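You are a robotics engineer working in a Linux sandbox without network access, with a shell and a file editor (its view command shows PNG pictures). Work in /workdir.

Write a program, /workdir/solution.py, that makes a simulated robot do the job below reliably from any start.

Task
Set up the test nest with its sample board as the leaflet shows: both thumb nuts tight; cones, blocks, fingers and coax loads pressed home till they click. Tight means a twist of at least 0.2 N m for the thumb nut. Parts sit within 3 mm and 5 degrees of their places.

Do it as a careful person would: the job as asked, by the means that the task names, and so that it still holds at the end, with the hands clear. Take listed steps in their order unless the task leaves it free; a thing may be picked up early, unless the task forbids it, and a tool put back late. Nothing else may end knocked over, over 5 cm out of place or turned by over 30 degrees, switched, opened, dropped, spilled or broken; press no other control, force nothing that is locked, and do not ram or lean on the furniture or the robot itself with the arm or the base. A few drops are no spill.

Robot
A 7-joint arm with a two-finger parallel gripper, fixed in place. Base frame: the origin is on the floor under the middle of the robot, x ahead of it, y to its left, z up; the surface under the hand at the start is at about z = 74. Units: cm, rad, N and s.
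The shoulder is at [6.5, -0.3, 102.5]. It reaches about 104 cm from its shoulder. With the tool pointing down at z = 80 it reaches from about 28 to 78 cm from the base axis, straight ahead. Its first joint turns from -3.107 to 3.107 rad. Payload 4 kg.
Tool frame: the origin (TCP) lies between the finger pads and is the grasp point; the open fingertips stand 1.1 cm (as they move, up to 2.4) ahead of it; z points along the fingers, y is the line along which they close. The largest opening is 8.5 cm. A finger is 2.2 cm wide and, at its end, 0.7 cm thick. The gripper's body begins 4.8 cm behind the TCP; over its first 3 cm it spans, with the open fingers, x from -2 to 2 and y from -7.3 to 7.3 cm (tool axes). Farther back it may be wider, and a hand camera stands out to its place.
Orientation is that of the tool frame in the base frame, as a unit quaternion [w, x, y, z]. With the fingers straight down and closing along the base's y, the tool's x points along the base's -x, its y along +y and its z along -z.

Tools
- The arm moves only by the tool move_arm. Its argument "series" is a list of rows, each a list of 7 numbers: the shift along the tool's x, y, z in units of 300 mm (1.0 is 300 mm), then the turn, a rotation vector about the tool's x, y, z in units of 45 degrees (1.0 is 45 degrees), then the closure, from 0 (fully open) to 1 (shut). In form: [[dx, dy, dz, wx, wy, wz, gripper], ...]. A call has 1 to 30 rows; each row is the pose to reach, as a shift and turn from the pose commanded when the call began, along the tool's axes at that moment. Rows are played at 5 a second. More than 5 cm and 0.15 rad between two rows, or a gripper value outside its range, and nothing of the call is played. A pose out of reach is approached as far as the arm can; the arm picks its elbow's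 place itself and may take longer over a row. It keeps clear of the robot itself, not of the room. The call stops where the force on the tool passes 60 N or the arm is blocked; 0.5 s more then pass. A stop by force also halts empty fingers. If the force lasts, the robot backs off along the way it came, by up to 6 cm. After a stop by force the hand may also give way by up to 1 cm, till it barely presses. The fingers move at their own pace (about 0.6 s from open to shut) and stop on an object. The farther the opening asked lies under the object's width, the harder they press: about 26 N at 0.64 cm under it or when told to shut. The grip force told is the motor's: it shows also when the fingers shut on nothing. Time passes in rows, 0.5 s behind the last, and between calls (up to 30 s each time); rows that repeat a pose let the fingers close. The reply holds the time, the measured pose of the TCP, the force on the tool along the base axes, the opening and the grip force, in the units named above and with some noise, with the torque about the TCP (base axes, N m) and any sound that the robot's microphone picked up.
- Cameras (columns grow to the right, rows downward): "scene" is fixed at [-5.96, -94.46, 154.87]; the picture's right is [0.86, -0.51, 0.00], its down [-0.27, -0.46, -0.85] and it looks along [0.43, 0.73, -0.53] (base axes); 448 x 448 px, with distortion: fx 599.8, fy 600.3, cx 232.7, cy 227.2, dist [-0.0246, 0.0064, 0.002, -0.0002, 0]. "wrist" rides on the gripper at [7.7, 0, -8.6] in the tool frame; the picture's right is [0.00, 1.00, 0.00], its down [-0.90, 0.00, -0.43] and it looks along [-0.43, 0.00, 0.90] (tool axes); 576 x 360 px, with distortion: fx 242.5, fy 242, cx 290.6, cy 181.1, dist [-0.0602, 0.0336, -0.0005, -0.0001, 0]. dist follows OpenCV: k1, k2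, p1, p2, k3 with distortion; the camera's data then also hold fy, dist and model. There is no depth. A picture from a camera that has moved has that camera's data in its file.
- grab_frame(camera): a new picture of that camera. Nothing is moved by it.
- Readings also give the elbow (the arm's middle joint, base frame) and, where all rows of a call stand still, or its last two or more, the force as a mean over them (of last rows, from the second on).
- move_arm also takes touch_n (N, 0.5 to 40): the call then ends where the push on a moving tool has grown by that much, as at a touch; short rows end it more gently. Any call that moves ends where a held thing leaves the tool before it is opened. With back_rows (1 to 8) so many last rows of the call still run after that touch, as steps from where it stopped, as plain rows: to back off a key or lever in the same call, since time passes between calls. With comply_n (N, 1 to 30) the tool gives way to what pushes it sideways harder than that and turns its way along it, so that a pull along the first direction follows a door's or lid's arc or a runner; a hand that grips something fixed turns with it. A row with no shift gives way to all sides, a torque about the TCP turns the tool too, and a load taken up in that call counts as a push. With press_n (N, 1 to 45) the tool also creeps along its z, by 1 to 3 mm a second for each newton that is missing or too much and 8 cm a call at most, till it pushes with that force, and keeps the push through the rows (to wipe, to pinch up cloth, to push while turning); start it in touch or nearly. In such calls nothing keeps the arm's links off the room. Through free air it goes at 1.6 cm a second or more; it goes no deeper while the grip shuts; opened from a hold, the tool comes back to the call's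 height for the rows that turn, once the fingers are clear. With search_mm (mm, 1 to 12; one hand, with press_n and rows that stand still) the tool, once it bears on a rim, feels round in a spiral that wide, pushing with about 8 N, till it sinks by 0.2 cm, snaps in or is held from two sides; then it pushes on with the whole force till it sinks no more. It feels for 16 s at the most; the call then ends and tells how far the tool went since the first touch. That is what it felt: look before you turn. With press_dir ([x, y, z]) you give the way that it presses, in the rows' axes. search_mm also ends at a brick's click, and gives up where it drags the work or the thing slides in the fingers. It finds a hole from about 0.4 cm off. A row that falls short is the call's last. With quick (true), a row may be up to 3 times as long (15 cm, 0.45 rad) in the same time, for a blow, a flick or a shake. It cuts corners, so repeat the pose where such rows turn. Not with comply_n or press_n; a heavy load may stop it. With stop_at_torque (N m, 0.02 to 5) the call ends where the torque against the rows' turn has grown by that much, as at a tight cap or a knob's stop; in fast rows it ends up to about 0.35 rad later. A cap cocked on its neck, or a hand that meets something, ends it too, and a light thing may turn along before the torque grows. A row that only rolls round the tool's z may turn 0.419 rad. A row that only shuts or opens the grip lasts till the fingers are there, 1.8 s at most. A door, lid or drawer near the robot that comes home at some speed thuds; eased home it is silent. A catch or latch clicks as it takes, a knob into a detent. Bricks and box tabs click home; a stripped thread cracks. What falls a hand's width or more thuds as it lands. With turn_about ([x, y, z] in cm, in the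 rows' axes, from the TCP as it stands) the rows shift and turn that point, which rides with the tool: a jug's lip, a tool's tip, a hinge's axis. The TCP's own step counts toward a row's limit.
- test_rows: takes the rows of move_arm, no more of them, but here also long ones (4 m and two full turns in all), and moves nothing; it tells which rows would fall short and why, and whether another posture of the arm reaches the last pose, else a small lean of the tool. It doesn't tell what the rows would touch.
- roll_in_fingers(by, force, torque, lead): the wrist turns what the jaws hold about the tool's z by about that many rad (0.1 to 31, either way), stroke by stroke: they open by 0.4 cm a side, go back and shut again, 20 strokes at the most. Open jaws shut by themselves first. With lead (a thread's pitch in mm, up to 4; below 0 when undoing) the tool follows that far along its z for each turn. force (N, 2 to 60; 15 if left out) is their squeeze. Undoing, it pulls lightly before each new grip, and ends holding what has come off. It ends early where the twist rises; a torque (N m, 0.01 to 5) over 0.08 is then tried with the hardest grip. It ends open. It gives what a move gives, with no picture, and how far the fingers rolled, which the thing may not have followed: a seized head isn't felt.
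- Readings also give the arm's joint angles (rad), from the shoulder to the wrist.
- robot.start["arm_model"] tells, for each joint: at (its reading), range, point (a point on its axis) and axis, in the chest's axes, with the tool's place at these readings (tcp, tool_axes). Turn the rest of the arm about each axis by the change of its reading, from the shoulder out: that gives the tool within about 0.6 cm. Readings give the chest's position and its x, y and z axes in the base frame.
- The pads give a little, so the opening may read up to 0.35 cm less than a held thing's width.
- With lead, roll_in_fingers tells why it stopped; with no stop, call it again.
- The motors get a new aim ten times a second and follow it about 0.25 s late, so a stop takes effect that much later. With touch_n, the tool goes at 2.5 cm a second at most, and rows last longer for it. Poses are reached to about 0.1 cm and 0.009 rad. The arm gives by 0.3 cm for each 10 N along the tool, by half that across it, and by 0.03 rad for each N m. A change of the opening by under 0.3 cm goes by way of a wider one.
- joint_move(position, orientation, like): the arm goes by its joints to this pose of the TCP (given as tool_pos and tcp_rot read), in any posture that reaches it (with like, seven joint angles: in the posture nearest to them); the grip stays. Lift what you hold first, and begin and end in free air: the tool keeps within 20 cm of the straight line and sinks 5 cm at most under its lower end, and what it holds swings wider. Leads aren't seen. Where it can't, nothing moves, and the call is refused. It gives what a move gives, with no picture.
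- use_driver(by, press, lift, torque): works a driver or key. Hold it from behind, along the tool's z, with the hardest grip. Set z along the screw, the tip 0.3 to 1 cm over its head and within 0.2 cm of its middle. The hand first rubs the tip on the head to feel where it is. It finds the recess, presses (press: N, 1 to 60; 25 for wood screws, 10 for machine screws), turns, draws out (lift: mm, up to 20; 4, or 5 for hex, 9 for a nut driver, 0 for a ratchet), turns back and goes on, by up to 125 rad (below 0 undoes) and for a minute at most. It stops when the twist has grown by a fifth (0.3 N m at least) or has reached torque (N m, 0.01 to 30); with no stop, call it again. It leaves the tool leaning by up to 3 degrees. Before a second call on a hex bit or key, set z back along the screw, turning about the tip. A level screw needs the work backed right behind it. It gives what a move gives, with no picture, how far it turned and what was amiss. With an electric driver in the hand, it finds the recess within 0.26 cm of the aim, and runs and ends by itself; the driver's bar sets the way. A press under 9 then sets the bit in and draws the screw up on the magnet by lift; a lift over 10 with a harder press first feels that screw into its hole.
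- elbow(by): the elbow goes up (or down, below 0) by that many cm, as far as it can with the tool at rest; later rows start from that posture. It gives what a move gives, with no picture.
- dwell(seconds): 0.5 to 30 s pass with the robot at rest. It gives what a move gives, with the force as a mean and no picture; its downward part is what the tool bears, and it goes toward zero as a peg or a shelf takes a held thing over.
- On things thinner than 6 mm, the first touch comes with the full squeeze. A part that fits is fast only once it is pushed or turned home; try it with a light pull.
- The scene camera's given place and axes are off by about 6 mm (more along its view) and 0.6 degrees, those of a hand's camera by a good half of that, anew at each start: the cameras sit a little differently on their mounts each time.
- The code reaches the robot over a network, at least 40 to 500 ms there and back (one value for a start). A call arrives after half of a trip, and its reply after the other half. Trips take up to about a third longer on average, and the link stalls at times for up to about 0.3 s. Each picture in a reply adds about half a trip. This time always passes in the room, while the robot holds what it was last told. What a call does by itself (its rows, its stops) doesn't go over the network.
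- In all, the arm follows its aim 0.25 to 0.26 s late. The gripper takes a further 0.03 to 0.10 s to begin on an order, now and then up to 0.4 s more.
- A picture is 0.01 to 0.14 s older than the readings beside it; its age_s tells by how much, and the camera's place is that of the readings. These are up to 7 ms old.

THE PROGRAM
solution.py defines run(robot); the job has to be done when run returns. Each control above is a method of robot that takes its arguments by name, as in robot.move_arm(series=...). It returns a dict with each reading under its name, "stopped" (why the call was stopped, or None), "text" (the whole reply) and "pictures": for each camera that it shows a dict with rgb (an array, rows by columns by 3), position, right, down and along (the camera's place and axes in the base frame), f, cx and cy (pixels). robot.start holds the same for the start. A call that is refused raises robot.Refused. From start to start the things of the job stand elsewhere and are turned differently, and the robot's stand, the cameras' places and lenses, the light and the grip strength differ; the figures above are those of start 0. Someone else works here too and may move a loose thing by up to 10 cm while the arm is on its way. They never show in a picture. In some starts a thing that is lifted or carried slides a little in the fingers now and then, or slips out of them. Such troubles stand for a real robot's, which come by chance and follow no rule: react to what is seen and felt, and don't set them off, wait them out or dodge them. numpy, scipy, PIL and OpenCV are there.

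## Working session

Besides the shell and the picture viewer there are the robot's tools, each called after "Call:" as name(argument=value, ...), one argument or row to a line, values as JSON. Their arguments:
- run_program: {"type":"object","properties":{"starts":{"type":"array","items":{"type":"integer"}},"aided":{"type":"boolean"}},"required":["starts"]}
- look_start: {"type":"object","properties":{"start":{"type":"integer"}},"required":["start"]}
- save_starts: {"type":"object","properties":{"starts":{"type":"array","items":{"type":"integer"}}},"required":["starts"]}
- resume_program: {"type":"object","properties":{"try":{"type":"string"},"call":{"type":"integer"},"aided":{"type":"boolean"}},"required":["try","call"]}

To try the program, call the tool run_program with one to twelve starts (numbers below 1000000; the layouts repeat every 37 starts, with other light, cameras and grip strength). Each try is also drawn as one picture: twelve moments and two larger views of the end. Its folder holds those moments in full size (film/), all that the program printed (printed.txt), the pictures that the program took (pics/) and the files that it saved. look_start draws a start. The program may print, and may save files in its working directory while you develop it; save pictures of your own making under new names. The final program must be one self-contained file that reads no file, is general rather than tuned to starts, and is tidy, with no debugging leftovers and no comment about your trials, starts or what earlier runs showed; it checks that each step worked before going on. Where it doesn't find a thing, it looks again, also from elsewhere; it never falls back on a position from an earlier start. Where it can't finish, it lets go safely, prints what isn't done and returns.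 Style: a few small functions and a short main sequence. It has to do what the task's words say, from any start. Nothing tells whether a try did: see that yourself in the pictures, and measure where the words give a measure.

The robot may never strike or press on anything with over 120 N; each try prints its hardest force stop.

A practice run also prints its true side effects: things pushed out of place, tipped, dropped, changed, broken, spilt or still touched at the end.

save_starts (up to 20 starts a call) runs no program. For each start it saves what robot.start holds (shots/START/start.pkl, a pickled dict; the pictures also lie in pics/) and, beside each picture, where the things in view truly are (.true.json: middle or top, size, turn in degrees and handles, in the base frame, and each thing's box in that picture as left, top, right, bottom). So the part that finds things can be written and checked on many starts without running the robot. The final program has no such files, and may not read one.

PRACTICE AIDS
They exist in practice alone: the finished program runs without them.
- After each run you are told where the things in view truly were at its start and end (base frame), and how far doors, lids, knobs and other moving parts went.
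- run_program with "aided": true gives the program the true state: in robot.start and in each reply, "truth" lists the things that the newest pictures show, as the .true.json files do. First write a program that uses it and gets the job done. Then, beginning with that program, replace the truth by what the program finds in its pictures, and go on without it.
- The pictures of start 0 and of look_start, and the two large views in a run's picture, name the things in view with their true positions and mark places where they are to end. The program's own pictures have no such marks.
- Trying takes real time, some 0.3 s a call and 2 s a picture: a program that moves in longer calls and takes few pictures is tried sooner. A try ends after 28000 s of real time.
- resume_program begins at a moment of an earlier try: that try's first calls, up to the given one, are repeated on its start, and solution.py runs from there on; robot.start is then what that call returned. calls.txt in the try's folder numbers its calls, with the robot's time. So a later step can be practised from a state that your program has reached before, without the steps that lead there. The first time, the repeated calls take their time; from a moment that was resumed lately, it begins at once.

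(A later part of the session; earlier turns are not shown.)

```bash
cd /workdir && ls src dev runs && wc -l src/*.py
```

```text
dev:
arm0.py
base0.py
build.sh
cal0.pkl
col.pkl
debug.py
m1.py
m2.py
m3.py
meas.py
mont.py
run_a.py
run_survey.py
run_x.py
side.py
sv.py
t1.py
t2.py
t3.py
t4.py
t5.py
t6.py
t7.py
t8.py
t_ik.py
things0.pkl
things1.pkl
things10.pkl
things11.pkl
things6.pkl
things7.pkl
things8.pkl
things9.pkl

runs:
002_start1
004_start0
005_start0
006_start0
007_start0
008_start0
008_start1
008_start2
008_start3
009_start0
009_start1
009_start10
009_start11
009_start2
009_start3
009_start4
009_start5
009_start6
009_start7
009_start8
009_start9
010_start0
010_start12
010_start13
010_start14
010_start2
010_start7
011_start7
012_start7
013_start0
014_start0
014_start2
014_start37
014_start7

src:
10_geometry.py
20_models.py
30_view.py
40_kinematics.py
50_finding.py
60_arm.py
70_planning.py
80_job.py
85_handling.py
  182 src/10_geometry.py
   30 src/20_models.py
  185 src/30_view.py
   50 src/40_kinematics.py
  194 src/50_finding.py
   75 src/60_arm.py
  286 src/70_planning.py
  130 src/80_job.py
  137 src/85_handling.py
 1269 total
```

```bash
cd /workdir && cat src/10_geometry.py src/20_models.py
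```

```text
"""Sets up the test nest as its leaflet shows. Lengths are in cm, angles in rad, forces in N."""
import itertools
from dataclasses import dataclass, replace
from functools import cached_property

import cv2
import numpy as np
from scipy.spatial import cKDTree
from scipy.spatial.transform import Rotation

cv2.setNumThreads(1)
X, Y, Z = np.eye(3)
BENCH = 74.0


# ---------------------------------------------------------------- poses (4 x 4 matrices)

def shift(*by):
    T = np.eye(4)
    T[:3, 3] = np.hstack(by)
    return T


def turn(rotvec, about=(0, 0, 0)):
    T = np.eye(4)
    T[:3, :3] = cv2.Rodrigues(np.asarray(rotvec, float))[0]
    T[:3, 3] = about - T[:3, :3] @ about
    return T


def inv(T):
    return np.linalg.inv(T)


def carry(T, points):
    return np.asarray(points) @ T[:3, :3].T + T[:3, 3]


def rotvec(T):
    return Rotation.from_matrix(T[:3, :3]).as_rotvec()


def norm(v):
    return np.linalg.norm(v, axis=-1)


def unit(v):
    return v / np.maximum(norm(v), 1e-9)[..., None]


def wrap(angle):
    return (angle + np.pi) % (2 * np.pi) - np.pi


def heading(v):
    return np.arctan2(v[1], v[0])


def apart(A, B):
    """Distance and angle between two poses."""
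    return norm(A[:3, 3] - B[:3, 3]), norm(rotvec(inv(A) @ B))


def between(A, B, share):
    T = A @ turn(share * rotvec(inv(A) @ B))
    T[:3, 3] = A[:3, 3] + share * (B[:3, 3] - A[:3, 3])
    return T


def spread(lo, hi, step):
    return np.linspace(lo, hi, max(2, int(np.ceil(abs(hi - lo) / step)) + 1))


def circle(x, y, z, r, step):
    """Points on a level circle, and their outward directions."""
    a = np.linspace(0, 2 * np.pi, max(14, int(2 * np.pi * r / step)), endpoint=False)
    out = np.column_stack([np.cos(a), np.sin(a), 0 * a])
    return np.array([x, y, z]) + r * out, out


# ---------------------------------------------------------------- shapes

class Shape:
    """A body of boxes (x0, x1, y0, y1, z0, z1) and upright rods (x, y, z0, z1, r0, r1).

    Rings (x, y, z, r) are the rims of holes and screws that show from above.
    """

    def __init__(self, boxes=(), rods=(), rings=(), step=0.25):
        self.boxes = np.array(boxes, float).reshape(-1, 3, 2)
        self.rods = np.array(rods, float).reshape(-1, 6)
        self.rings, self.step = rings, step
        self.skin = self._skin(2 * step)
        self.middle = (self.skin.min(0) + self.skin.max(0)) / 2
        self.radius = norm(self.skin - self.middle).max()
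        self.creases = [np.vstack(column) for column in zip(*self._creases())]

    def _skin(self, step):
        points = []
        for box in self.boxes:
            grid = np.stack(np.meshgrid(*[spread(*side, step) for side in box]), -1).reshape(-1, 3)
            points.append(grid[np.isclose(grid[:, :, None], box).any((1, 2))])
        for x, y, z0, z1, r0, r1 in self.rods:
            points += [circle(x, y, z, np.interp(z, (z0, z1), (r0, r1)), step)[0] for z in spread(z0, z1, step)]
        return np.vstack(points)

    def _creases(self):
        """Yields edge points with their direction and the normals of the two faces that meet there."""
        for box, k, i, j in itertools.product(self.boxes, range(3), (0, 1), (0, 1)):
            a, b = (k + 1) % 3, (k + 2) % 3
            along = spread(*box[k], self.step)
            points = np.zeros((len(along) - 1, 3))
            points[:, k], points[:, a], points[:, b] = (along[1:] + along[:-1]) / 2, box[a, i], box[b, j]
            axes = np.eye(3)[:, None] + 0 * points
            yield points, axes[k], (2 * i - 1) * axes[a], (2 * j - 1) * axes[b]
        for x, y, z0, z1, r0, r1 in self.rods:
            for z, r, face, joined in ((z0, r0, -Z, (2, 3, 5)), (z1, r1, Z, (3, 2, 4))):
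                if not any(np.allclose(rod[[0, 1, joined[1], joined[2]]], (x, y, z, r)) for rod in self.rods):
                    points, out = circle(x, y, z, r, self.step)
                    yield points, np.cross(Z, out), out, face + 0 * out
        for ring in self.rings:
            points, out = circle(*ring, self.step / 2)
            yield points, np.cross(Z, out), Z + 0 * out, Z + 0 * out

    def edges(self, eye):
        """The points and directions of the edges that face an eye."""
        points, along, first, second = self.creases
        seen = (((eye - points) * first).sum(1) > 0) | (((eye - points) * second).sum(1) > 0)
        points, along = [points[seen]], [along[seen]]
        for x, y, z0, z1, r0, r1 in self.rods:
            to_eye = eye - (x, y, z0)
            cosine = (r0 + (r1 - r0) * to_eye[2] / (z1 - z0)) / max(norm(to_eye[:2]), 1e-6)
            for side in (-1, 1) if abs(cosine) < 1 else ():
                angle = heading(to_eye) + side * np.arccos(cosine)
                out = np.array([np.cos(angle), np.sin(angle), 0])
                a, b = (x, y, z0) + r0 * out, (x, y, z1) + r1 * out
                share = spread(0, 1, self.step / (z1 - z0))
                points.append(a + (share[1:] + share[:-1])[:, None] / 2 * (b - a))
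                along.append(unit(b - a) + 0 * points[-1])
        return np.vstack(points), np.vstack(along)

    def distance(self, points):
        """How far points lie from the body; below 0 inside it."""
        nearest = np.full(len(points), np.inf)
        for box in self.boxes:
            over = np.abs(points - box.mean(1)) - (box[:, 1] - box[:, 0]) / 2
            nearest = np.minimum(nearest, norm(np.maximum(over, 0)) + np.minimum(over.max(1), 0))
        for x, y, z0, z1, r0, r1 in self.rods:
            side = np.hypot(points[:, 0] - x, points[:, 1] - y) - np.interp(points[:, 2], (z0, z1), (r0, r1))
            end = np.maximum(z0 - points[:, 2], points[:, 2] - z1)
            outside = np.hypot(np.maximum(side, 0), np.maximum(end, 0))
            nearest = np.minimum(nearest, outside + np.minimum(np.maximum(side, end), 0))
        return nearest

    def hides(self, points, eye):
        """Which points the body hides from an eye."""
        rays = eye - points
        rays = np.where(np.abs(rays) < 1e-9, 1e-9, rays)
        hidden = np.zeros(len(points), bool)
        start = 0.06 / norm(rays)
        for box in self.boxes:
            a, b = (box[:, 0] + 0.01 - points) / rays, (box[:, 1] - 0.01 - points) / rays
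            hidden |= np.maximum(np.minimum(a, b).max(1), start) < np.minimum(np.maximum(a, b).min(1), 1)
        for x, y, z0, z1, r0, r1 in self.rods:
            a, b = (z0 + 0.01 - points[:, 2]) / rays[:, 2], (z1 - 0.01 - points[:, 2]) / rays[:, 2]
            lo, hi = np.maximum(np.minimum(a, b), start), np.minimum(np.maximum(a, b), 1)
            closest = np.clip((((x, y) - points[:, :2]) * rays[:, :2]).sum(1) / (rays[:, :2] ** 2).sum(1), lo, hi)
            at = points + closest[:, None] * rays
            hidden |= (lo < hi) & (norm(at[:, :2] - (x, y)) < np.interp(at[:, 2], (z0, z1), (r0, r1)) - 0.03)
        return hidden


def box(half_x, half_y, z0, z1, x=0.0, y=0.0):
    return x - half_x, x + half_x, y - half_y, y + half_y, z0, z1


def rod(r, z0, z1, x=0.0, y=0.0, to=None):
    return x, y, z0, z1, r, r if to is None else to


def corners(x, y):
    return [(-x, y), (x, y), (-x, -y), (x, -y)]


# ---------------------------------------------------------------- the things of the job

DECK, BOARD_SEAT, PLATE_SEAT, PLATE_TOP, POST_TOP = 3.4, 6.1, 8.4, 9.2, 10.7
CONE_HOLES, FINGER_HOLES = corners(6.4, 2.0), corners(4.4, 1.3)
POSTS, JACKS = [(-10.5, 0), (10.5, 0)], [(-3.0, -5.0), (3.0, -5.0)]
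POCKETS = {'yellow': -3.75, 'red': -1.25, 'blue': 1.25, 'green': 3.75}
CONE_STANDS = [(x, -2.5) for x in (-7.5, -2.5, 2.5, 7.5)]

BASE = Shape([box(13, 6.5, 0, DECK), box(4.95, 1.7, DECK, DECK + 0.6)],
             [part for at in POSTS for part in (rod(0.5, DECK, 9.1, *at), rod(0.4, 9.1, POST_TOP, *at))]
             + [part for at in JACKS for part in (rod(0.5, DECK, 3.65, *at), rod(0.25, 3.65, 4.6, *at))],
             [(*at, DECK, 0.3) for at in CONE_HOLES] + [(*at, DECK, 0.36) for at in corners(11.53, 5.02)], 0.3)
HOLDER = Shape([box(9.7, 4.5, 0.3, 3.4), box(11.5, 4.5, 0, 0.3)],
               rings=[(x, -y, 3.4, 0.3) for x, y in CONE_STANDS], step=0.3)
TRAY = Shape([box(7.5, 9.5, 0, 0.3), box(0.4, 8.5, 0.3, 1.6, -5), box(0.4, 8.5, 0.3, 1.6, 5)],
             rings=[(*at, 0.3, 0.3) for at in corners(6.93, 8.93)], step=0.3)
LEAFLET = Shape([(-21.2, 21.2, 0, 0.3, 0, 30.4)], step=0.5)
LEAFLET_LEAN = turn(np.radians(-30) * X)
CONE = Shape(rods=[rod(0.28, -1, 0), rod(0.7, 0, 2.7), rod(0.27, 2.7, 3.1), rod(0.27, 3.1, 3.8, to=0.09)], step=0.15)
BLOCK = Shape([box(0.9, 1.4, 0, 2.12)], step=0.15)
BOARD = Shape([box(7.5, 2.9, 0, 0.16), box(1.6, 1.6, 0.16, 0.72, -1.4), box(0.9, 0.6, 0.16, 1.13, 2.1, -1.9),
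               box(0.8, 0.8, 0.16, 0.3, 2.0, 0.9)], rings=[(*at, 0.16, 0.33) for at in CONE_HOLES])
SLEEVE = Shape(rods=[rod(1.09, 0, 5)], rings=[(0, 0, 5, 0.54)], step=0.15)
PLATE = Shape([box(12.23, 2.51, 0, 0.8)],
              rings=[(*at, 0.8, 0.29) for at in FINGER_HOLES] + [(*at, 0.8, 0.52) for at in POSTS])
NUT = Shape(rods=[rod(0.8, 0, 0.55), rod(1.38, 0.55, 1.5)], rings=[(0, 0, 1.5, 0.43)], step=0.15)
FINGER = Shape(rods=[rod(0.11, -2.9, -1.9, to=0.29), rod(0.29, -1.9, 0), rod(0.69, 0, 1.37)], step=0.15)
LOAD = Shape(rods=[rod(0.72, 0, 1.05), rod(0.6, 1.05, 2.03), rod(0.62, 2.03, 2.33)], step=0.15)
```

```bash
cd /workdir && cat src/30_view.py src/40_kinematics.py
```

```text
# ---------------------------------------------------------------- pictures and edge fitting

# Bounds of log(red / green), log(blue / green) and brightness, with the light set by the bench's green.
PAINTS = {'any': (-9, 9, -9, 9, -1, 999), 'bench': (-0.48, -0.22, -0.25, -0.06, 70, 999),
          'red': (0.45, 9, -0.5, 0.3, 40, 999), 'blue': (-1.5, 0.0, 0.2, 9, 40, 999),
          'green': (-9, -0.56, -1.5, -0.33, 50, 999), 'yellow': (-0.15, 0.35, -9, -0.8, 60, 999),
          'amber': (-0.08, 0.45, -0.85, -0.24, 80, 999), 'brass': (-0.1, 0.4, -1.1, -0.08, 90, 999),
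          'black': (-0.3, 0.2, -0.2, 0.2, -1, 75), 'white': (-0.12, 0.12, -0.2, 0.08, 150, 999),
          'olive': (-0.06, 0.16, -0.26, -0.075, 50, 190), 'grey': (-0.12, 0.08, -0.075, 0.1, 35, 175),
          'resist': (-0.9, -0.1, -0.6, -0.2, 45, 190)}


class View:
    """A picture and the pose of its camera; the covers (sets of points) stand in front of all else in it."""

    def __init__(self, picture, correction=np.eye(4), covers=()):
        self.rgb = picture['rgb']
        self.given = shift(picture['position'])
        axes = np.column_stack([picture[k] for k in ('right', 'down', 'along')])
        self.given[:3, :3] = Rotation.from_matrix(axes).as_matrix()
        self.pose = self.given @ correction
        self.lens = np.array([[picture['f'], 0, picture['cx']],
                              [0, picture.get('fy', picture['f']), picture['cy']], [0, 0, 1]])
        self.dist = np.array(picture.get('dist', np.zeros(5)), float)
        self.clear = np.pad(np.ones(np.subtract(self.rgb.shape[:2], 6), np.uint8), 3)
        for points in covers:
            self.cover(points)

    def cover(self, points):
        points = points[(points - self.eye) @ self.pose[:3, 2] > 1]
        if len(points):
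            cv2.fillConvexPoly(self.clear, cv2.convexHull(self.project(points).round().astype(np.int32)), 0)

    @property
    def eye(self):
        return self.pose[:3, 3]

    def project(self, points):
        local = (np.asarray(points) - self.eye) @ self.pose[:3, :3]
        x, y = np.clip(local[..., :2] / np.maximum(local[..., 2:], 1e-3), -3, 3).T
        k1, k2, p1, p2, k3 = self.dist
        r2 = np.minimum(x * x + y * y, 3)
        gain = 1 + r2 * (k1 + r2 * (k2 + r2 * k3))
        bent = np.array([x * gain + 2 * p1 * x * y + p2 * (r2 + 2 * x * x),
                         y * gain + 2 * p2 * x * y + p1 * (r2 + 2 * y * y)]).T
        return bent * self.lens.diagonal()[:2] + self.lens[:2, 2]

    def rays(self, pixels):
        flat = cv2.undistortPoints(np.asarray(pixels, float).reshape(-1, 1, 2), self.lens, self.dist)[:, 0]
        return unit(np.column_stack([flat, np.ones(len(flat))])) @ self.pose[:3, :3].T

    def on_level(self, pixels, z):
        rays = self.rays(pixels)
        return self.eye + rays * (z - self.eye[2]) / np.minimum(rays[:, 2:], -1e-3)

    def at(self, image, points):
        """An image's values where the points show; 0 beyond its border."""
        u, v = np.clip(self.project(points).round(), 0, np.subtract(image.shape[1::-1], 1)).astype(int).T
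        return image[v, u]

    def shows(self, points, screens=()):
        """Which points are in the picture and hidden by none of the screens (shapes with their poses)."""
        seen = self.at(self.clear, points) > 0
        for shape, T in screens:
            rays = unit(points[seen] - self.eye)
            middle = carry(T, shape.middle) - self.eye
            if seen.any() and norm(np.cross(rays, middle)).min() < shape.radius:
                seen[seen] = ~shape.hides(carry(inv(T), points[seen]), carry(inv(T), self.eye))
        return seen

    def sample(self, image, pixels):
        pixels = pixels.astype(np.float32)
        return cv2.remap(image, pixels[..., 0], pixels[..., 1], cv2.INTER_LINEAR, borderMode=cv2.BORDER_REPLICATE)

    @cached_property
    def tones(self):
        """The colours on a scale that shows steps in the dark as well as in the light."""
        return np.sqrt(self.rgb.astype(np.float32) + 10) * 24

    @cached_property
    def paints(self):
        """One bit for each paint that a pixel may have."""
        rgb = cv2.GaussianBlur(self.rgb.astype(np.float32), (3, 3), 0.6)
        r, g, b = np.moveaxis(rgb, 2, 0)
        bench = rgb[(r > 0.58 * g) & (r < 0.85 * g) & (b > 0.74 * g) & (b < 0.98 * g) & (g > 60)][::7]
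        rgb *= (126, 180, 153) / np.median(bench, 0) if len(bench) > 300 else 1
        logs = np.log(rgb + 10)
        traits = np.dstack([logs[..., 0] - logs[..., 1], logs[..., 2] - logs[..., 1], rgb.max(2)])
        return sum((cv2.inRange(traits, bounds[::2], bounds[1::2]) > 0).astype(np.uint16) << k
                   for k, bounds in enumerate(PAINTS.values()))


def has_paint(bits, paint):
    return bits >> list(PAINTS).index(paint) & 1


def visible_edges(view, shape, T, screens=()):
    points, along = shape.edges(carry(inv(T), view.eye))
    seen = view.shows(carry(T, points), [(shape, T), *screens])
    return points[seen], along[seen]


def edge_offsets(view, points, along, reach):
    """For each edge point: the offset (px) to the picture's nearest edge, its strength, and px per cm."""
    pixels = view.project(points)
    tangent = unit(view.project(points + 0.01 * along) - pixels)
    normal = tangent[:, ::-1] * (1, -1)
    steps = np.arange(-reach - 1.5, reach + 1.6, 0.5)
    line = pixels[:, None] + steps[:, None] * normal[:, None]
    profile = sum(view.sample(view.tones, line + k * tangent[:, None]) for k in (-0.8, 0, 0.8)) / 3
    slope, steps = norm(profile[:, 4:] - profile[:, :-4]), steps[3:-3]
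    before, here, after = slope[:, :-2], slope[:, 1:-1], slope[:, 2:]
    merit = np.where((here >= before) & (here > after), np.sqrt(here) * np.exp(-0.7 * (steps / reach) ** 2), 0)
    best = np.arange(len(points)), merit.argmax(1)
    bend = np.minimum(before[best] - 2 * here[best] + after[best], -1e-6)
    offset = steps[best[1]] + 0.5 * np.clip((before[best] - after[best]) / (2 * bend), -0.5, 0.5)
    strength = np.where(merit[best] > 0, np.clip((here[best] - 5) / 20, 0, 1), 0)
    gain = np.column_stack([((view.project(points + 0.01 * axis) - pixels) * normal).sum(1) for axis in np.eye(3)])
    return offset, strength, gain / 0.01


def edge_rows(view, edges, T, reach, centre):
    """Offsets, weights and their derivatives for a shift and a turn about a centre, in the base frame."""
    points = carry(T, edges[0])
    offset, strength, gain = edge_offsets(view, points, edges[1] @ T[:3, :3].T, reach)
    return offset, strength, np.hstack([gain, np.cross(points - centre, gain)])


def robust_step(offset, strength, rows, reach, stiffness, drift):
    """The least-squares step that meets most edges, held back by a prior."""
    step = np.zeros(rows.shape[1])
    for scale in (0.6 * reach, 0.35 * reach, 0.25 * reach, 0.2 * reach):
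        weight = strength / (1 + ((offset - rows @ step) / max(scale, 0.35)) ** 2) ** 2
        step = np.linalg.solve((rows.T * weight) @ rows + np.diag(stiffness),
                               rows.T @ (weight * offset) - stiffness * drift)
    return step


def fit(shape, T, views, slack, screens=(), reaches=(6, 4, 2.5, 1.5), axes=np.eye(3)):
    """Lays a shape's edges on those in the pictures; returns its pose and the share of edges that were met.

    slack tells how far the pose may be off: shifts and turns along the given axes.
    """
    stiffness, drift = 1 / np.maximum(slack, 1e-5) ** 2, np.zeros(6)
    basis = np.kron(np.eye(2), axes)
    for reach in (*reaches, None):
        centre = carry(T, shape.middle)
        seen = [(view, visible_edges(view, shape, T, screens)) for view in views]
        rows = [edge_rows(view, edges, T, reach or 1.5, centre) for view, edges in seen if len(edges[0]) > 5]
        if not rows:
            return T, 0.0
        offset, strength, rows = (np.concatenate(column) for column in zip(*rows))
        if reach is None:
            return T, float(np.mean(strength * np.exp(-(offset / 0.8) ** 2)))
        step = robust_step(offset, strength, rows @ basis, reach, stiffness, drift)
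        drift += step
        step = basis @ step
        T = shift(step[:3]) @ turn(step[3:], centre) @ T


def calibrate(things, views, correction, reaches=(6, 4, 2.5, 1.5, 1.5)):
    """Finds how the hand camera sits on its mount, from level things seen in many views."""
    level = [0, 1, 5]
    stiffness = np.r_[1 / np.repeat([0.5, 0.02], 3) ** 2, np.ones(3 * len(things))]
    for reach in reaches:
        stack = []
        for view, (k, thing) in itertools.product(views, enumerate(things)):
            edges = visible_edges(view, thing.shape, thing.pose, [(o.shape, o.pose) for o in things if o is not thing])
            if len(edges[0]) > 30:
                offset, strength, own = edge_rows(view, edges, thing.pose, reach, thing.at)
                about_eye = own[:, 3:] + np.cross(thing.at - view.eye, own[:, :3])
                rows = np.zeros((len(offset), len(stiffness)))
                rows[:, :6] = -np.hstack([own[:, :3] @ view.pose[:3, :3], about_eye @ view.pose[:3, :3]])
                rows[:, 6 + 3 * k:9 + 3 * k] = own[:, level]
                stack.append((offset, strength, rows))
        offset, strength, rows = (np.concatenate(column) for column in zip(*stack))
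        step = robust_step(offset, strength, rows, reach, stiffness, 0 * stiffness)
        correction = correction @ shift(step[:3]) @ turn(step[3:6])
        for view in views:
            view.pose = view.given @ correction
        for thing, (x, y, yaw) in zip(things, step[6:].reshape(-1, 3)):
            thing.pose = shift(x, y, 0) @ turn(yaw * Z, thing.at) @ thing.pose
    return correction


# ---------------------------------------------------------------- the arm's reach and the hand's shape

SHOULDER = np.array([6.0, 0.0, 102.5])
UPPER_ARM, FOREARM, HAND_LENGTH = 42.1, 31.45, 30.95
JOINT_ROOM = np.array([[-2.6, 2.6], [-0.6, 1.9], [-1, 1], [0.22, 2.46], [-1.9, 1.9], [0.25, 1.92], [-2.75, 2.75]])
DOWN = turn(np.pi * X)
FULL_OPENING = 8.54


def joints_for(T, spare=0.0):
    """The joint angles that reach a pose with the elbow up, or None; spare is how far they may leave their room."""
    wrist = T[:3, 3] - HAND_LENGTH * T[:3, 2] - SHOULDER
    span = norm(wrist)
    cosine = (span ** 2 - UPPER_ARM ** 2 - FOREARM ** 2) / (2 * UPPER_ARM * FOREARM)
    if abs(cosine) > 1:
        return None
    swing, bend = heading(wrist), np.arccos(cosine)
    lean = np.arccos(wrist[2] / span) - np.arctan2(FOREARM * np.sin(bend), UPPER_ARM + FOREARM * cosine)
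    M = (turn(swing * Z) @ turn((lean + bend) * Y)).T[:3, :3] @ T[:3, :3]
    twist, flex, roll = heading(M[:, 2]), np.arccos(np.clip(M[2, 2], -1, 1)), np.arctan2(-M[2, 1], M[2, 0])
    q = np.array([swing, lean, 0, bend, -twist, flex, -roll])
    return q if ((q > JOINT_ROOM[:, 0] - spare) & (q < JOINT_ROOM[:, 1] + spare)).all() else None


def pose_for(q):
    return (shift(SHOULDER) @ turn(q[0] * Z) @ turn(q[1] * Y) @ shift(UPPER_ARM * Z) @ turn(q[3] * Y)
            @ shift(FOREARM * Z) @ turn(-q[4] * Z) @ turn(q[5] * Y) @ turn((np.pi - q[6]) * Z) @ shift(HAND_LENGTH * Z))


def fingertip(opening):
    """How far the fingertips stand ahead of the TCP."""
    return np.interp(opening, (0, 1.3, 2.1, 3.4, 4.5, 5.55, 6.8, 7.7, 8.54),
                     (2.39, 2.45, 2.43, 2.33, 2.18, 1.99, 1.68, 1.41, 1.1))


def hand_boxes(opening, margin=0.0):
    """The hand as boxes in the tool frame; the margin is added to all but the fingers."""
    half, tip = opening / 2, fingertip(opening)
    finger = np.array([(-1.1, 1.1, half, half + 0.75, tip - 3.8, tip),
                       (-0.8, 0.8, half + 0.7, half + 1.35, tip - 4.2, tip - 0.6),
                       (-1.45, 1.45, half - 0.1, half + 1.7, tip - 5.3, tip - 3.7),
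                       (-1.45, 1.45, half, half + 3.3, tip - 6.5, tip - 4.4)])
    body = np.array([(-2, 2, -max(half + 4, 5.5), max(half + 4, 5.5), -7.0, tip - 5.8),
                     (-2, 2, -7.4, 7.4, -10, -6.5), (-3.9, 3.9, -3.9, 3.9, -21, -10.2),
                     (-5.5, -3, -2.5, 2.5, -12.4, -8.6), (3, 7.9, -4.7, 4.7, -17.2, -14.1),
                     (6.4, 9.9, -1.4, 1.4, -12, -8.6), (3, 7, -1, 1, -13.3, -10.6), (-5, 5, -5, 5, -36, -21)])
    body += margin * np.tile([-1, 1], 3)
    return np.vstack([finger, finger[:, [0, 1, 3, 2, 4, 5]] * (1, 1, -1, -1, 1, 1), body]).reshape(-1, 3, 2)
```

```bash
cd /workdir && cat src/50_finding.py src/60_arm.py
```

```text
# ---------------------------------------------------------------- finding things

@dataclass(eq=False)
class Kind:
    """A sort of thing. It looks the same after a turn by its period about its z (0: after any turn)."""
    name: str
    count: int
    shape: Shape
    patches: list
    rests: list
    period: float = 0.0


@dataclass(eq=False)
class Thing:
    kind: Kind
    pose: np.ndarray
    score: float = 0.0
    askew: bool = False
    done: bool = False

    @property
    def shape(self):
        return self.kind.shape

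    @property
    def at(self):
        return carry(self.pose, self.shape.middle)

    @property
    def skin(self):
        return carry(self.pose, self.shape.skin)

    def distance(self, points):
        return self.shape.distance(carry(inv(self.pose), points))


def lying(height, axis=X):
    return shift(0, 0, height) @ turn(np.pi / 2 * axis)


def flipped(height):
    return shift(0, 0, height) @ turn(np.pi * X)


def slab(*boxes):
    return Shape(boxes)


UPRIGHT = np.eye(4)
HALF, FULL = np.pi, 2 * np.pi
# A patch is a paint, its weight, the weight against it on the rim round the patch, and the patch's shape.
KINDS = {kind.name: kind for kind in [
    Kind('leaflet', 1, LEAFLET, [('white', 1, 0, slab(box(21, 0, 0.3, 0.9))),
                                 ('bench', 1, 0, slab(box(21, 0.7, -0.5, -0.5, y=-1.3))),
                                 ('bench', 1, 0, slab(*[box(0.6, 0, 0, 1.5, x) for x in (-23, 23)]))],
         [LEAFLET_LEAN], FULL),
    Kind('base', 1, BASE, [('olive', 1, 0.8, slab(box(13, 6.5, DECK, DECK)))], [UPRIGHT], FULL),
    Kind('plate', 1, PLATE, [('amber', 1, 0.8, PLATE)], [shift(0, 0, 1.6), UPRIGHT], HALF),
    Kind('holder', 1, HOLDER, [('grey', 1, 0.8, slab(box(10.8, 4.5, 2, 2)))], [UPRIGHT], HALF),
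    Kind('tray', 1, TRAY, [('grey', 1, 0.8, slab(box(7.5, 9.5, 0.3, 0.3)))], [UPRIGHT], HALF),
    Kind('board', 1, BOARD, [('resist', 1, 0.8, slab(BOARD.boxes[0])), ('white', 0.6, 0.8, slab(*BOARD.boxes[1:3]))],
         [UPRIGHT, shift(0, 0, 1.6)], FULL),
    *[Kind(paint + ' block', 1, BLOCK, [(paint, 1, 0.8, BLOCK)], [UPRIGHT], HALF) for paint in POCKETS],
    Kind('cone', 4, CONE, [('white', 1, 0.8, CONE)], [shift(0, 0, 3.4)]),
    Kind('sleeve', 2, SLEEVE, [('black', 1, 0.8, SLEEVE)], [UPRIGHT]),
    Kind('nut', 2, NUT, [('brass', 1, 0.8, NUT)], [UPRIGHT]),
    Kind('finger', 4, FINGER, [('amber', 1, 0.8, FINGER)], [lying(0.69), shift(0, 0, 3.4)]),
    Kind('load', 2, LOAD, [('blue', 1, 0.8, Shape(rods=[rod(0.25, 2.2, 2.3), rod(0.55, 2.2, 2.3)]))], [UPRIGHT])]}
RESTING, ASKEW = np.array([1, 1, 0, 0, 0, 0.2]), np.array([1, 1, 1, 0.2, 0.2, 0.2])
SEEN, SEEN_WELL = 0.4, 0.55


class Chart:
    """A top view of the bench within an outline, put together from several pictures."""

    def __init__(self, views, outline, cell=0.4):
        self.views, self.cell, self.levels, self.shares = views, cell, {}, {}
        lo, hi = outline.min(0) - 4, outline.max(0) + 4
        self.cells = np.stack(np.meshgrid(*map(np.arange, lo, hi, (cell, cell)), BENCH), -1)[:, :, 0]
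        corners = ((outline - lo) / cell).round().astype(np.int32)
        self.inside = cv2.fillConvexPoly(np.zeros(self.cells.shape[:2], np.uint8), corners, 1)

    def share(self, paint, height):
        """The share of the pictures that show a paint at a height over the bench."""
        height = round(height * 1.5) / 1.5
        if height not in self.levels:
            self.levels[height] = [self._read(view, height) for view in self.views]
        if (paint, height) not in self.shares:
            painted, seen = np.zeros((2, *self.inside.shape), np.float32)
            for window, bits, weight in self.levels[height]:
                painted[window] += weight * has_paint(bits, paint)
                seen[window] += weight * has_paint(bits, 'any')
            self.shares[paint, height] = painted / np.maximum(seen, 0.02)
        return self.shares[paint, height]

    def _read(self, view, height):
        away = (self.cells[..., :2] - view.eye[:2]) / (view.eye[2] - BENCH)
        window = np.ix_(np.abs(away[:, 0, 1]) < 1.5, np.abs(away[0, :, 0]) < 1.5)
        weight = (1 + (away[window] ** 2).sum(2)) ** -2
        bits = view.at(view.paints * view.clear, self.cells[window].reshape(-1, 3) + height * Z)
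        return window, bits.reshape(weight.shape), weight.astype(np.float32)

    def response(self, kind, rest):
        """How well the paints at each cell suit a thing that rests there in a given way."""
        total = 0
        for paint, weight, against, shape in kind.patches:
            points = carry(rest, shape.skin)
            half = int(np.abs(points[:, :2]).max() / self.cell) + 5
            patch = np.zeros((2 * half + 1,) * 2, np.float32)
            patch[tuple((points[:, 1::-1] / self.cell).round().astype(int).T + half)] = 1
            patch = cv2.morphologyEx(patch, cv2.MORPH_CLOSE, np.ones((3, 3)))
            rim = cv2.dilate(patch, np.ones((5, 5))) - patch
            kernel = patch / patch.sum() - against * rim / rim.sum()
            total = total + weight * cv2.filter2D(self.share(paint, points[:, 2].mean()), -1, kernel)
        return self.inside * total / sum(patch[1] for patch in kind.patches)

    def guesses(self, kind, rest):
        """Poses that a thing resting in a given way may have, each with its merit."""
        span = kind.period if abs(rest[2, 2]) > 0.5 else FULL
        rest = shift(*-carry(rest, kind.patches[0][3].middle)[:2], 0) @ rest
        best, best_yaw = np.zeros((2, *self.inside.shape), np.float32)
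        for yaw in np.linspace(0, span, max(1, int(span * (3 + 0.5 * kind.shape.radius))), endpoint=False):
            response = self.response(kind, turn(yaw * Z) @ rest)
            best_yaw[response > best] = yaw
            best = np.maximum(best, response)
        peaks = (best == cv2.dilate(best, np.ones((7, 7)))) & (best > 0.15)
        return [(best[cell], shift(self.cells[cell]) @ turn(best_yaw[cell] * Z) @ rest)
                for cell in zip(*np.nonzero(peaks))]


def bench_outline(views):
    chart = Chart(views, SHOULDER[:2] + 100 * np.array([[-1, -1], [1, -1], [1, 1], [-1, 1]]), 1.0)
    green = cv2.morphologyEx((chart.share('bench', 0) > 0.6).astype(np.uint8), cv2.MORPH_OPEN, np.ones((4, 4)))
    return cv2.convexHull(chart.cells[green > 0][:, :2].astype(np.float32))[:, 0].astype(float)


def screens_near(point, things, reach=12):
    return [(thing.shape, thing.pose) for thing in things if norm(thing.at - point) < thing.shape.radius + reach]


def tilted_poses(shape, T):
    """The pose with each side in turn propped up on something."""
    points = carry(T, shape.skin)
    long = np.linalg.svd(points[:, :2] - points[:, :2].mean(0), full_matrices=False)[2][0]
    for angle, rise in itertools.product(heading(long) + np.arange(4) * HALF / 2, (1.9, 3.8)):
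        way = np.array([np.cos(angle), np.sin(angle), 0])
        tilt = turn(np.arcsin(min(rise / np.ptp(points @ way), 0.85)) * np.cross(way, Z), points.mean(0))
        yield shift(0, 0, BENCH - carry(tilt, points)[:, 2].min()) @ tilt @ T


def settle(kind, T, views, others, askew=False):
    """Fits a thing near a guessed pose: resting level, or else, if that is allowed, askew."""
    at = carry(T, kind.shape.middle)
    screens = screens_near(at, others)
    views = sorted(views, key=lambda view: norm(view.eye - at) + 99 * (not view.shows(at[None])[0]))[:5]
    starts = [T, turn(HALF * Z, at) @ T] if kind.name in ('base', 'board', 'holder') else [T]
    best = max((Thing(kind, *fit(kind.shape, start, views, RESTING, screens)) for start in starts), key=merit)
    if askew and best.score < SEEN_WELL and len(views) > 1:
        starts = [best.pose, *tilted_poses(kind.shape, best.pose)]
        fits = [Thing(kind, *fit(kind.shape, start, views, ASKEW, screens), askew=True) for start in starts]
        best = max([best] + [thing for thing in fits if thing.skin[:, 2].min() > BENCH - 0.25], key=merit)
    return best


def merit(thing):
    return thing.score - 0.08 * thing.askew


def taken(kind, T, others):
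    """Whether a pose lies within a thing that is known already."""
    core = carry(T, (kind.shape.skin[::3] + kind.shape.middle) / 2)
    return any(np.mean(other.distance(core) < 0.15) > 0.45 for other in others
               if norm(other.at - core[0]) < other.shape.radius + kind.shape.radius)


def search(kind, count, chart, others, rests=None):
    """Looks in a chart for so many more things of a kind."""
    guesses = sorted((guess for rest in rests or kind.rests for guess in chart.guesses(kind, rest)),
                     key=lambda guess: -guess[0])
    found = []
    for askew, enough, tries in ((False, SEEN_WELL, 8), (kind.name in ('board', 'finger'), SEEN, 3)):
        fits = []
        for _, T in guesses:
            if len(found) < count and len(fits) < count + tries and not taken(kind, T, others + found):
                fits.append(settle(kind, T, chart.views, others + found, askew))
                if fits[-1].score > SEEN_WELL and not taken(kind, fits[-1].pose, others + found):
                    found.append(fits.pop())
        for thing in sorted(fits, key=merit, reverse=True):
            if len(found) < count and thing.score > enough and not taken(kind, thing.pose, others + found):
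                found.append(thing)
    return found


# ---------------------------------------------------------------- the arm

class Mishap(Exception):
    """A step did not go as planned."""


def steps_between(A, B, step=4.5):
    distance, angle = apart(A, B)
    count = int(max(1, np.ceil(distance / step), np.ceil(angle / 0.14)))
    return [between(A, B, k / count) for k in range(1, count + 1)]


class Arm:
    """Moves the tool by poses in the base frame, and keeps the latest readings."""

    def __init__(self, robot):
        self.robot, self.closure, self.correction = robot, 0.0, np.eye(4)
        self.note(robot.start)
        self.aim = self.pose
        self.mount = inv(self.pose) @ View(robot.start['pictures']['wrist']).given

    def note(self, reply):
        w, *xyz = reply['tcp_rot']
        self.pose = shift(reply['tool_pos'])
        self.pose[:3, :3] = Rotation.from_quat([*xyz, w]).as_matrix()
        self.opening, self.force = reply['grip_width'], np.array(reply['wrist_force'])
        self.joints, self.text = np.array(reply['joint angles']), reply['text']
        self.stopped = reply['stopped'] or ('out of reach' if 'out of reach' in self.text else None)

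    def play(self, poses, **options):
        """Runs through the poses; tells whether it got to the last."""
        for first in range(0, len(poses), 30):
            part = poses[first:first + 30]
            moves = [inv(self.aim) @ T for T in part]
            rows = [[*map(float, np.r_[D[:3, 3] / 30, rotvec(D) / (np.pi / 4)]), self.closure] for D in moves]
            self.note(self.robot.move_arm(series=rows, **options))
            self.aim = self.pose if self.stopped or 'press_n' in options else part[-1]
            if self.stopped:
                return False
        return True

    def line(self, T, step=4.5, **options):
        return self.play(steps_between(self.aim, T, step), **options)

    def swing(self, T):
        """Goes to a pose by the joints, which also sets the elbow upright."""
        x, y, z, w = Rotation.from_matrix(T[:3, :3]).as_quat()
        self.note(self.robot.joint_move(position=T[:3, 3].tolist(), orientation=[w, x, y, z],
                                        like=joints_for(T, 0.2).tolist()))
        self.aim = self.pose if self.stopped else T
        return not self.stopped

    def home_in(self, T, tolerance=0.06):
        """Brings the measured pose onto a nearby one, in free air."""
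        for _ in range(5):
            distance, angle = apart(self.pose, T)
            if distance < tolerance and angle < 0.012:
                break
            self.aim = between(self.aim, self.pose, 0.6)
            self.line(T)
        self.aim = between(self.aim, self.pose, 0.5)

    def grip(self, opening):
        self.closure = float(np.clip(1 - opening / FULL_OPENING, 0, 1))
        self.play([self.aim] * 2)

    def look(self):
        picture = self.robot.grab_frame(camera='wrist')['pictures']['wrist']
        view = View(picture, self.correction)
        view.tool = view.given @ inv(self.mount)
        for part in hand_boxes(self.opening)[:8]:
            view.cover(carry(view.tool, list(itertools.product(*(part + (-0.12, 0.12))))))
        return view
```

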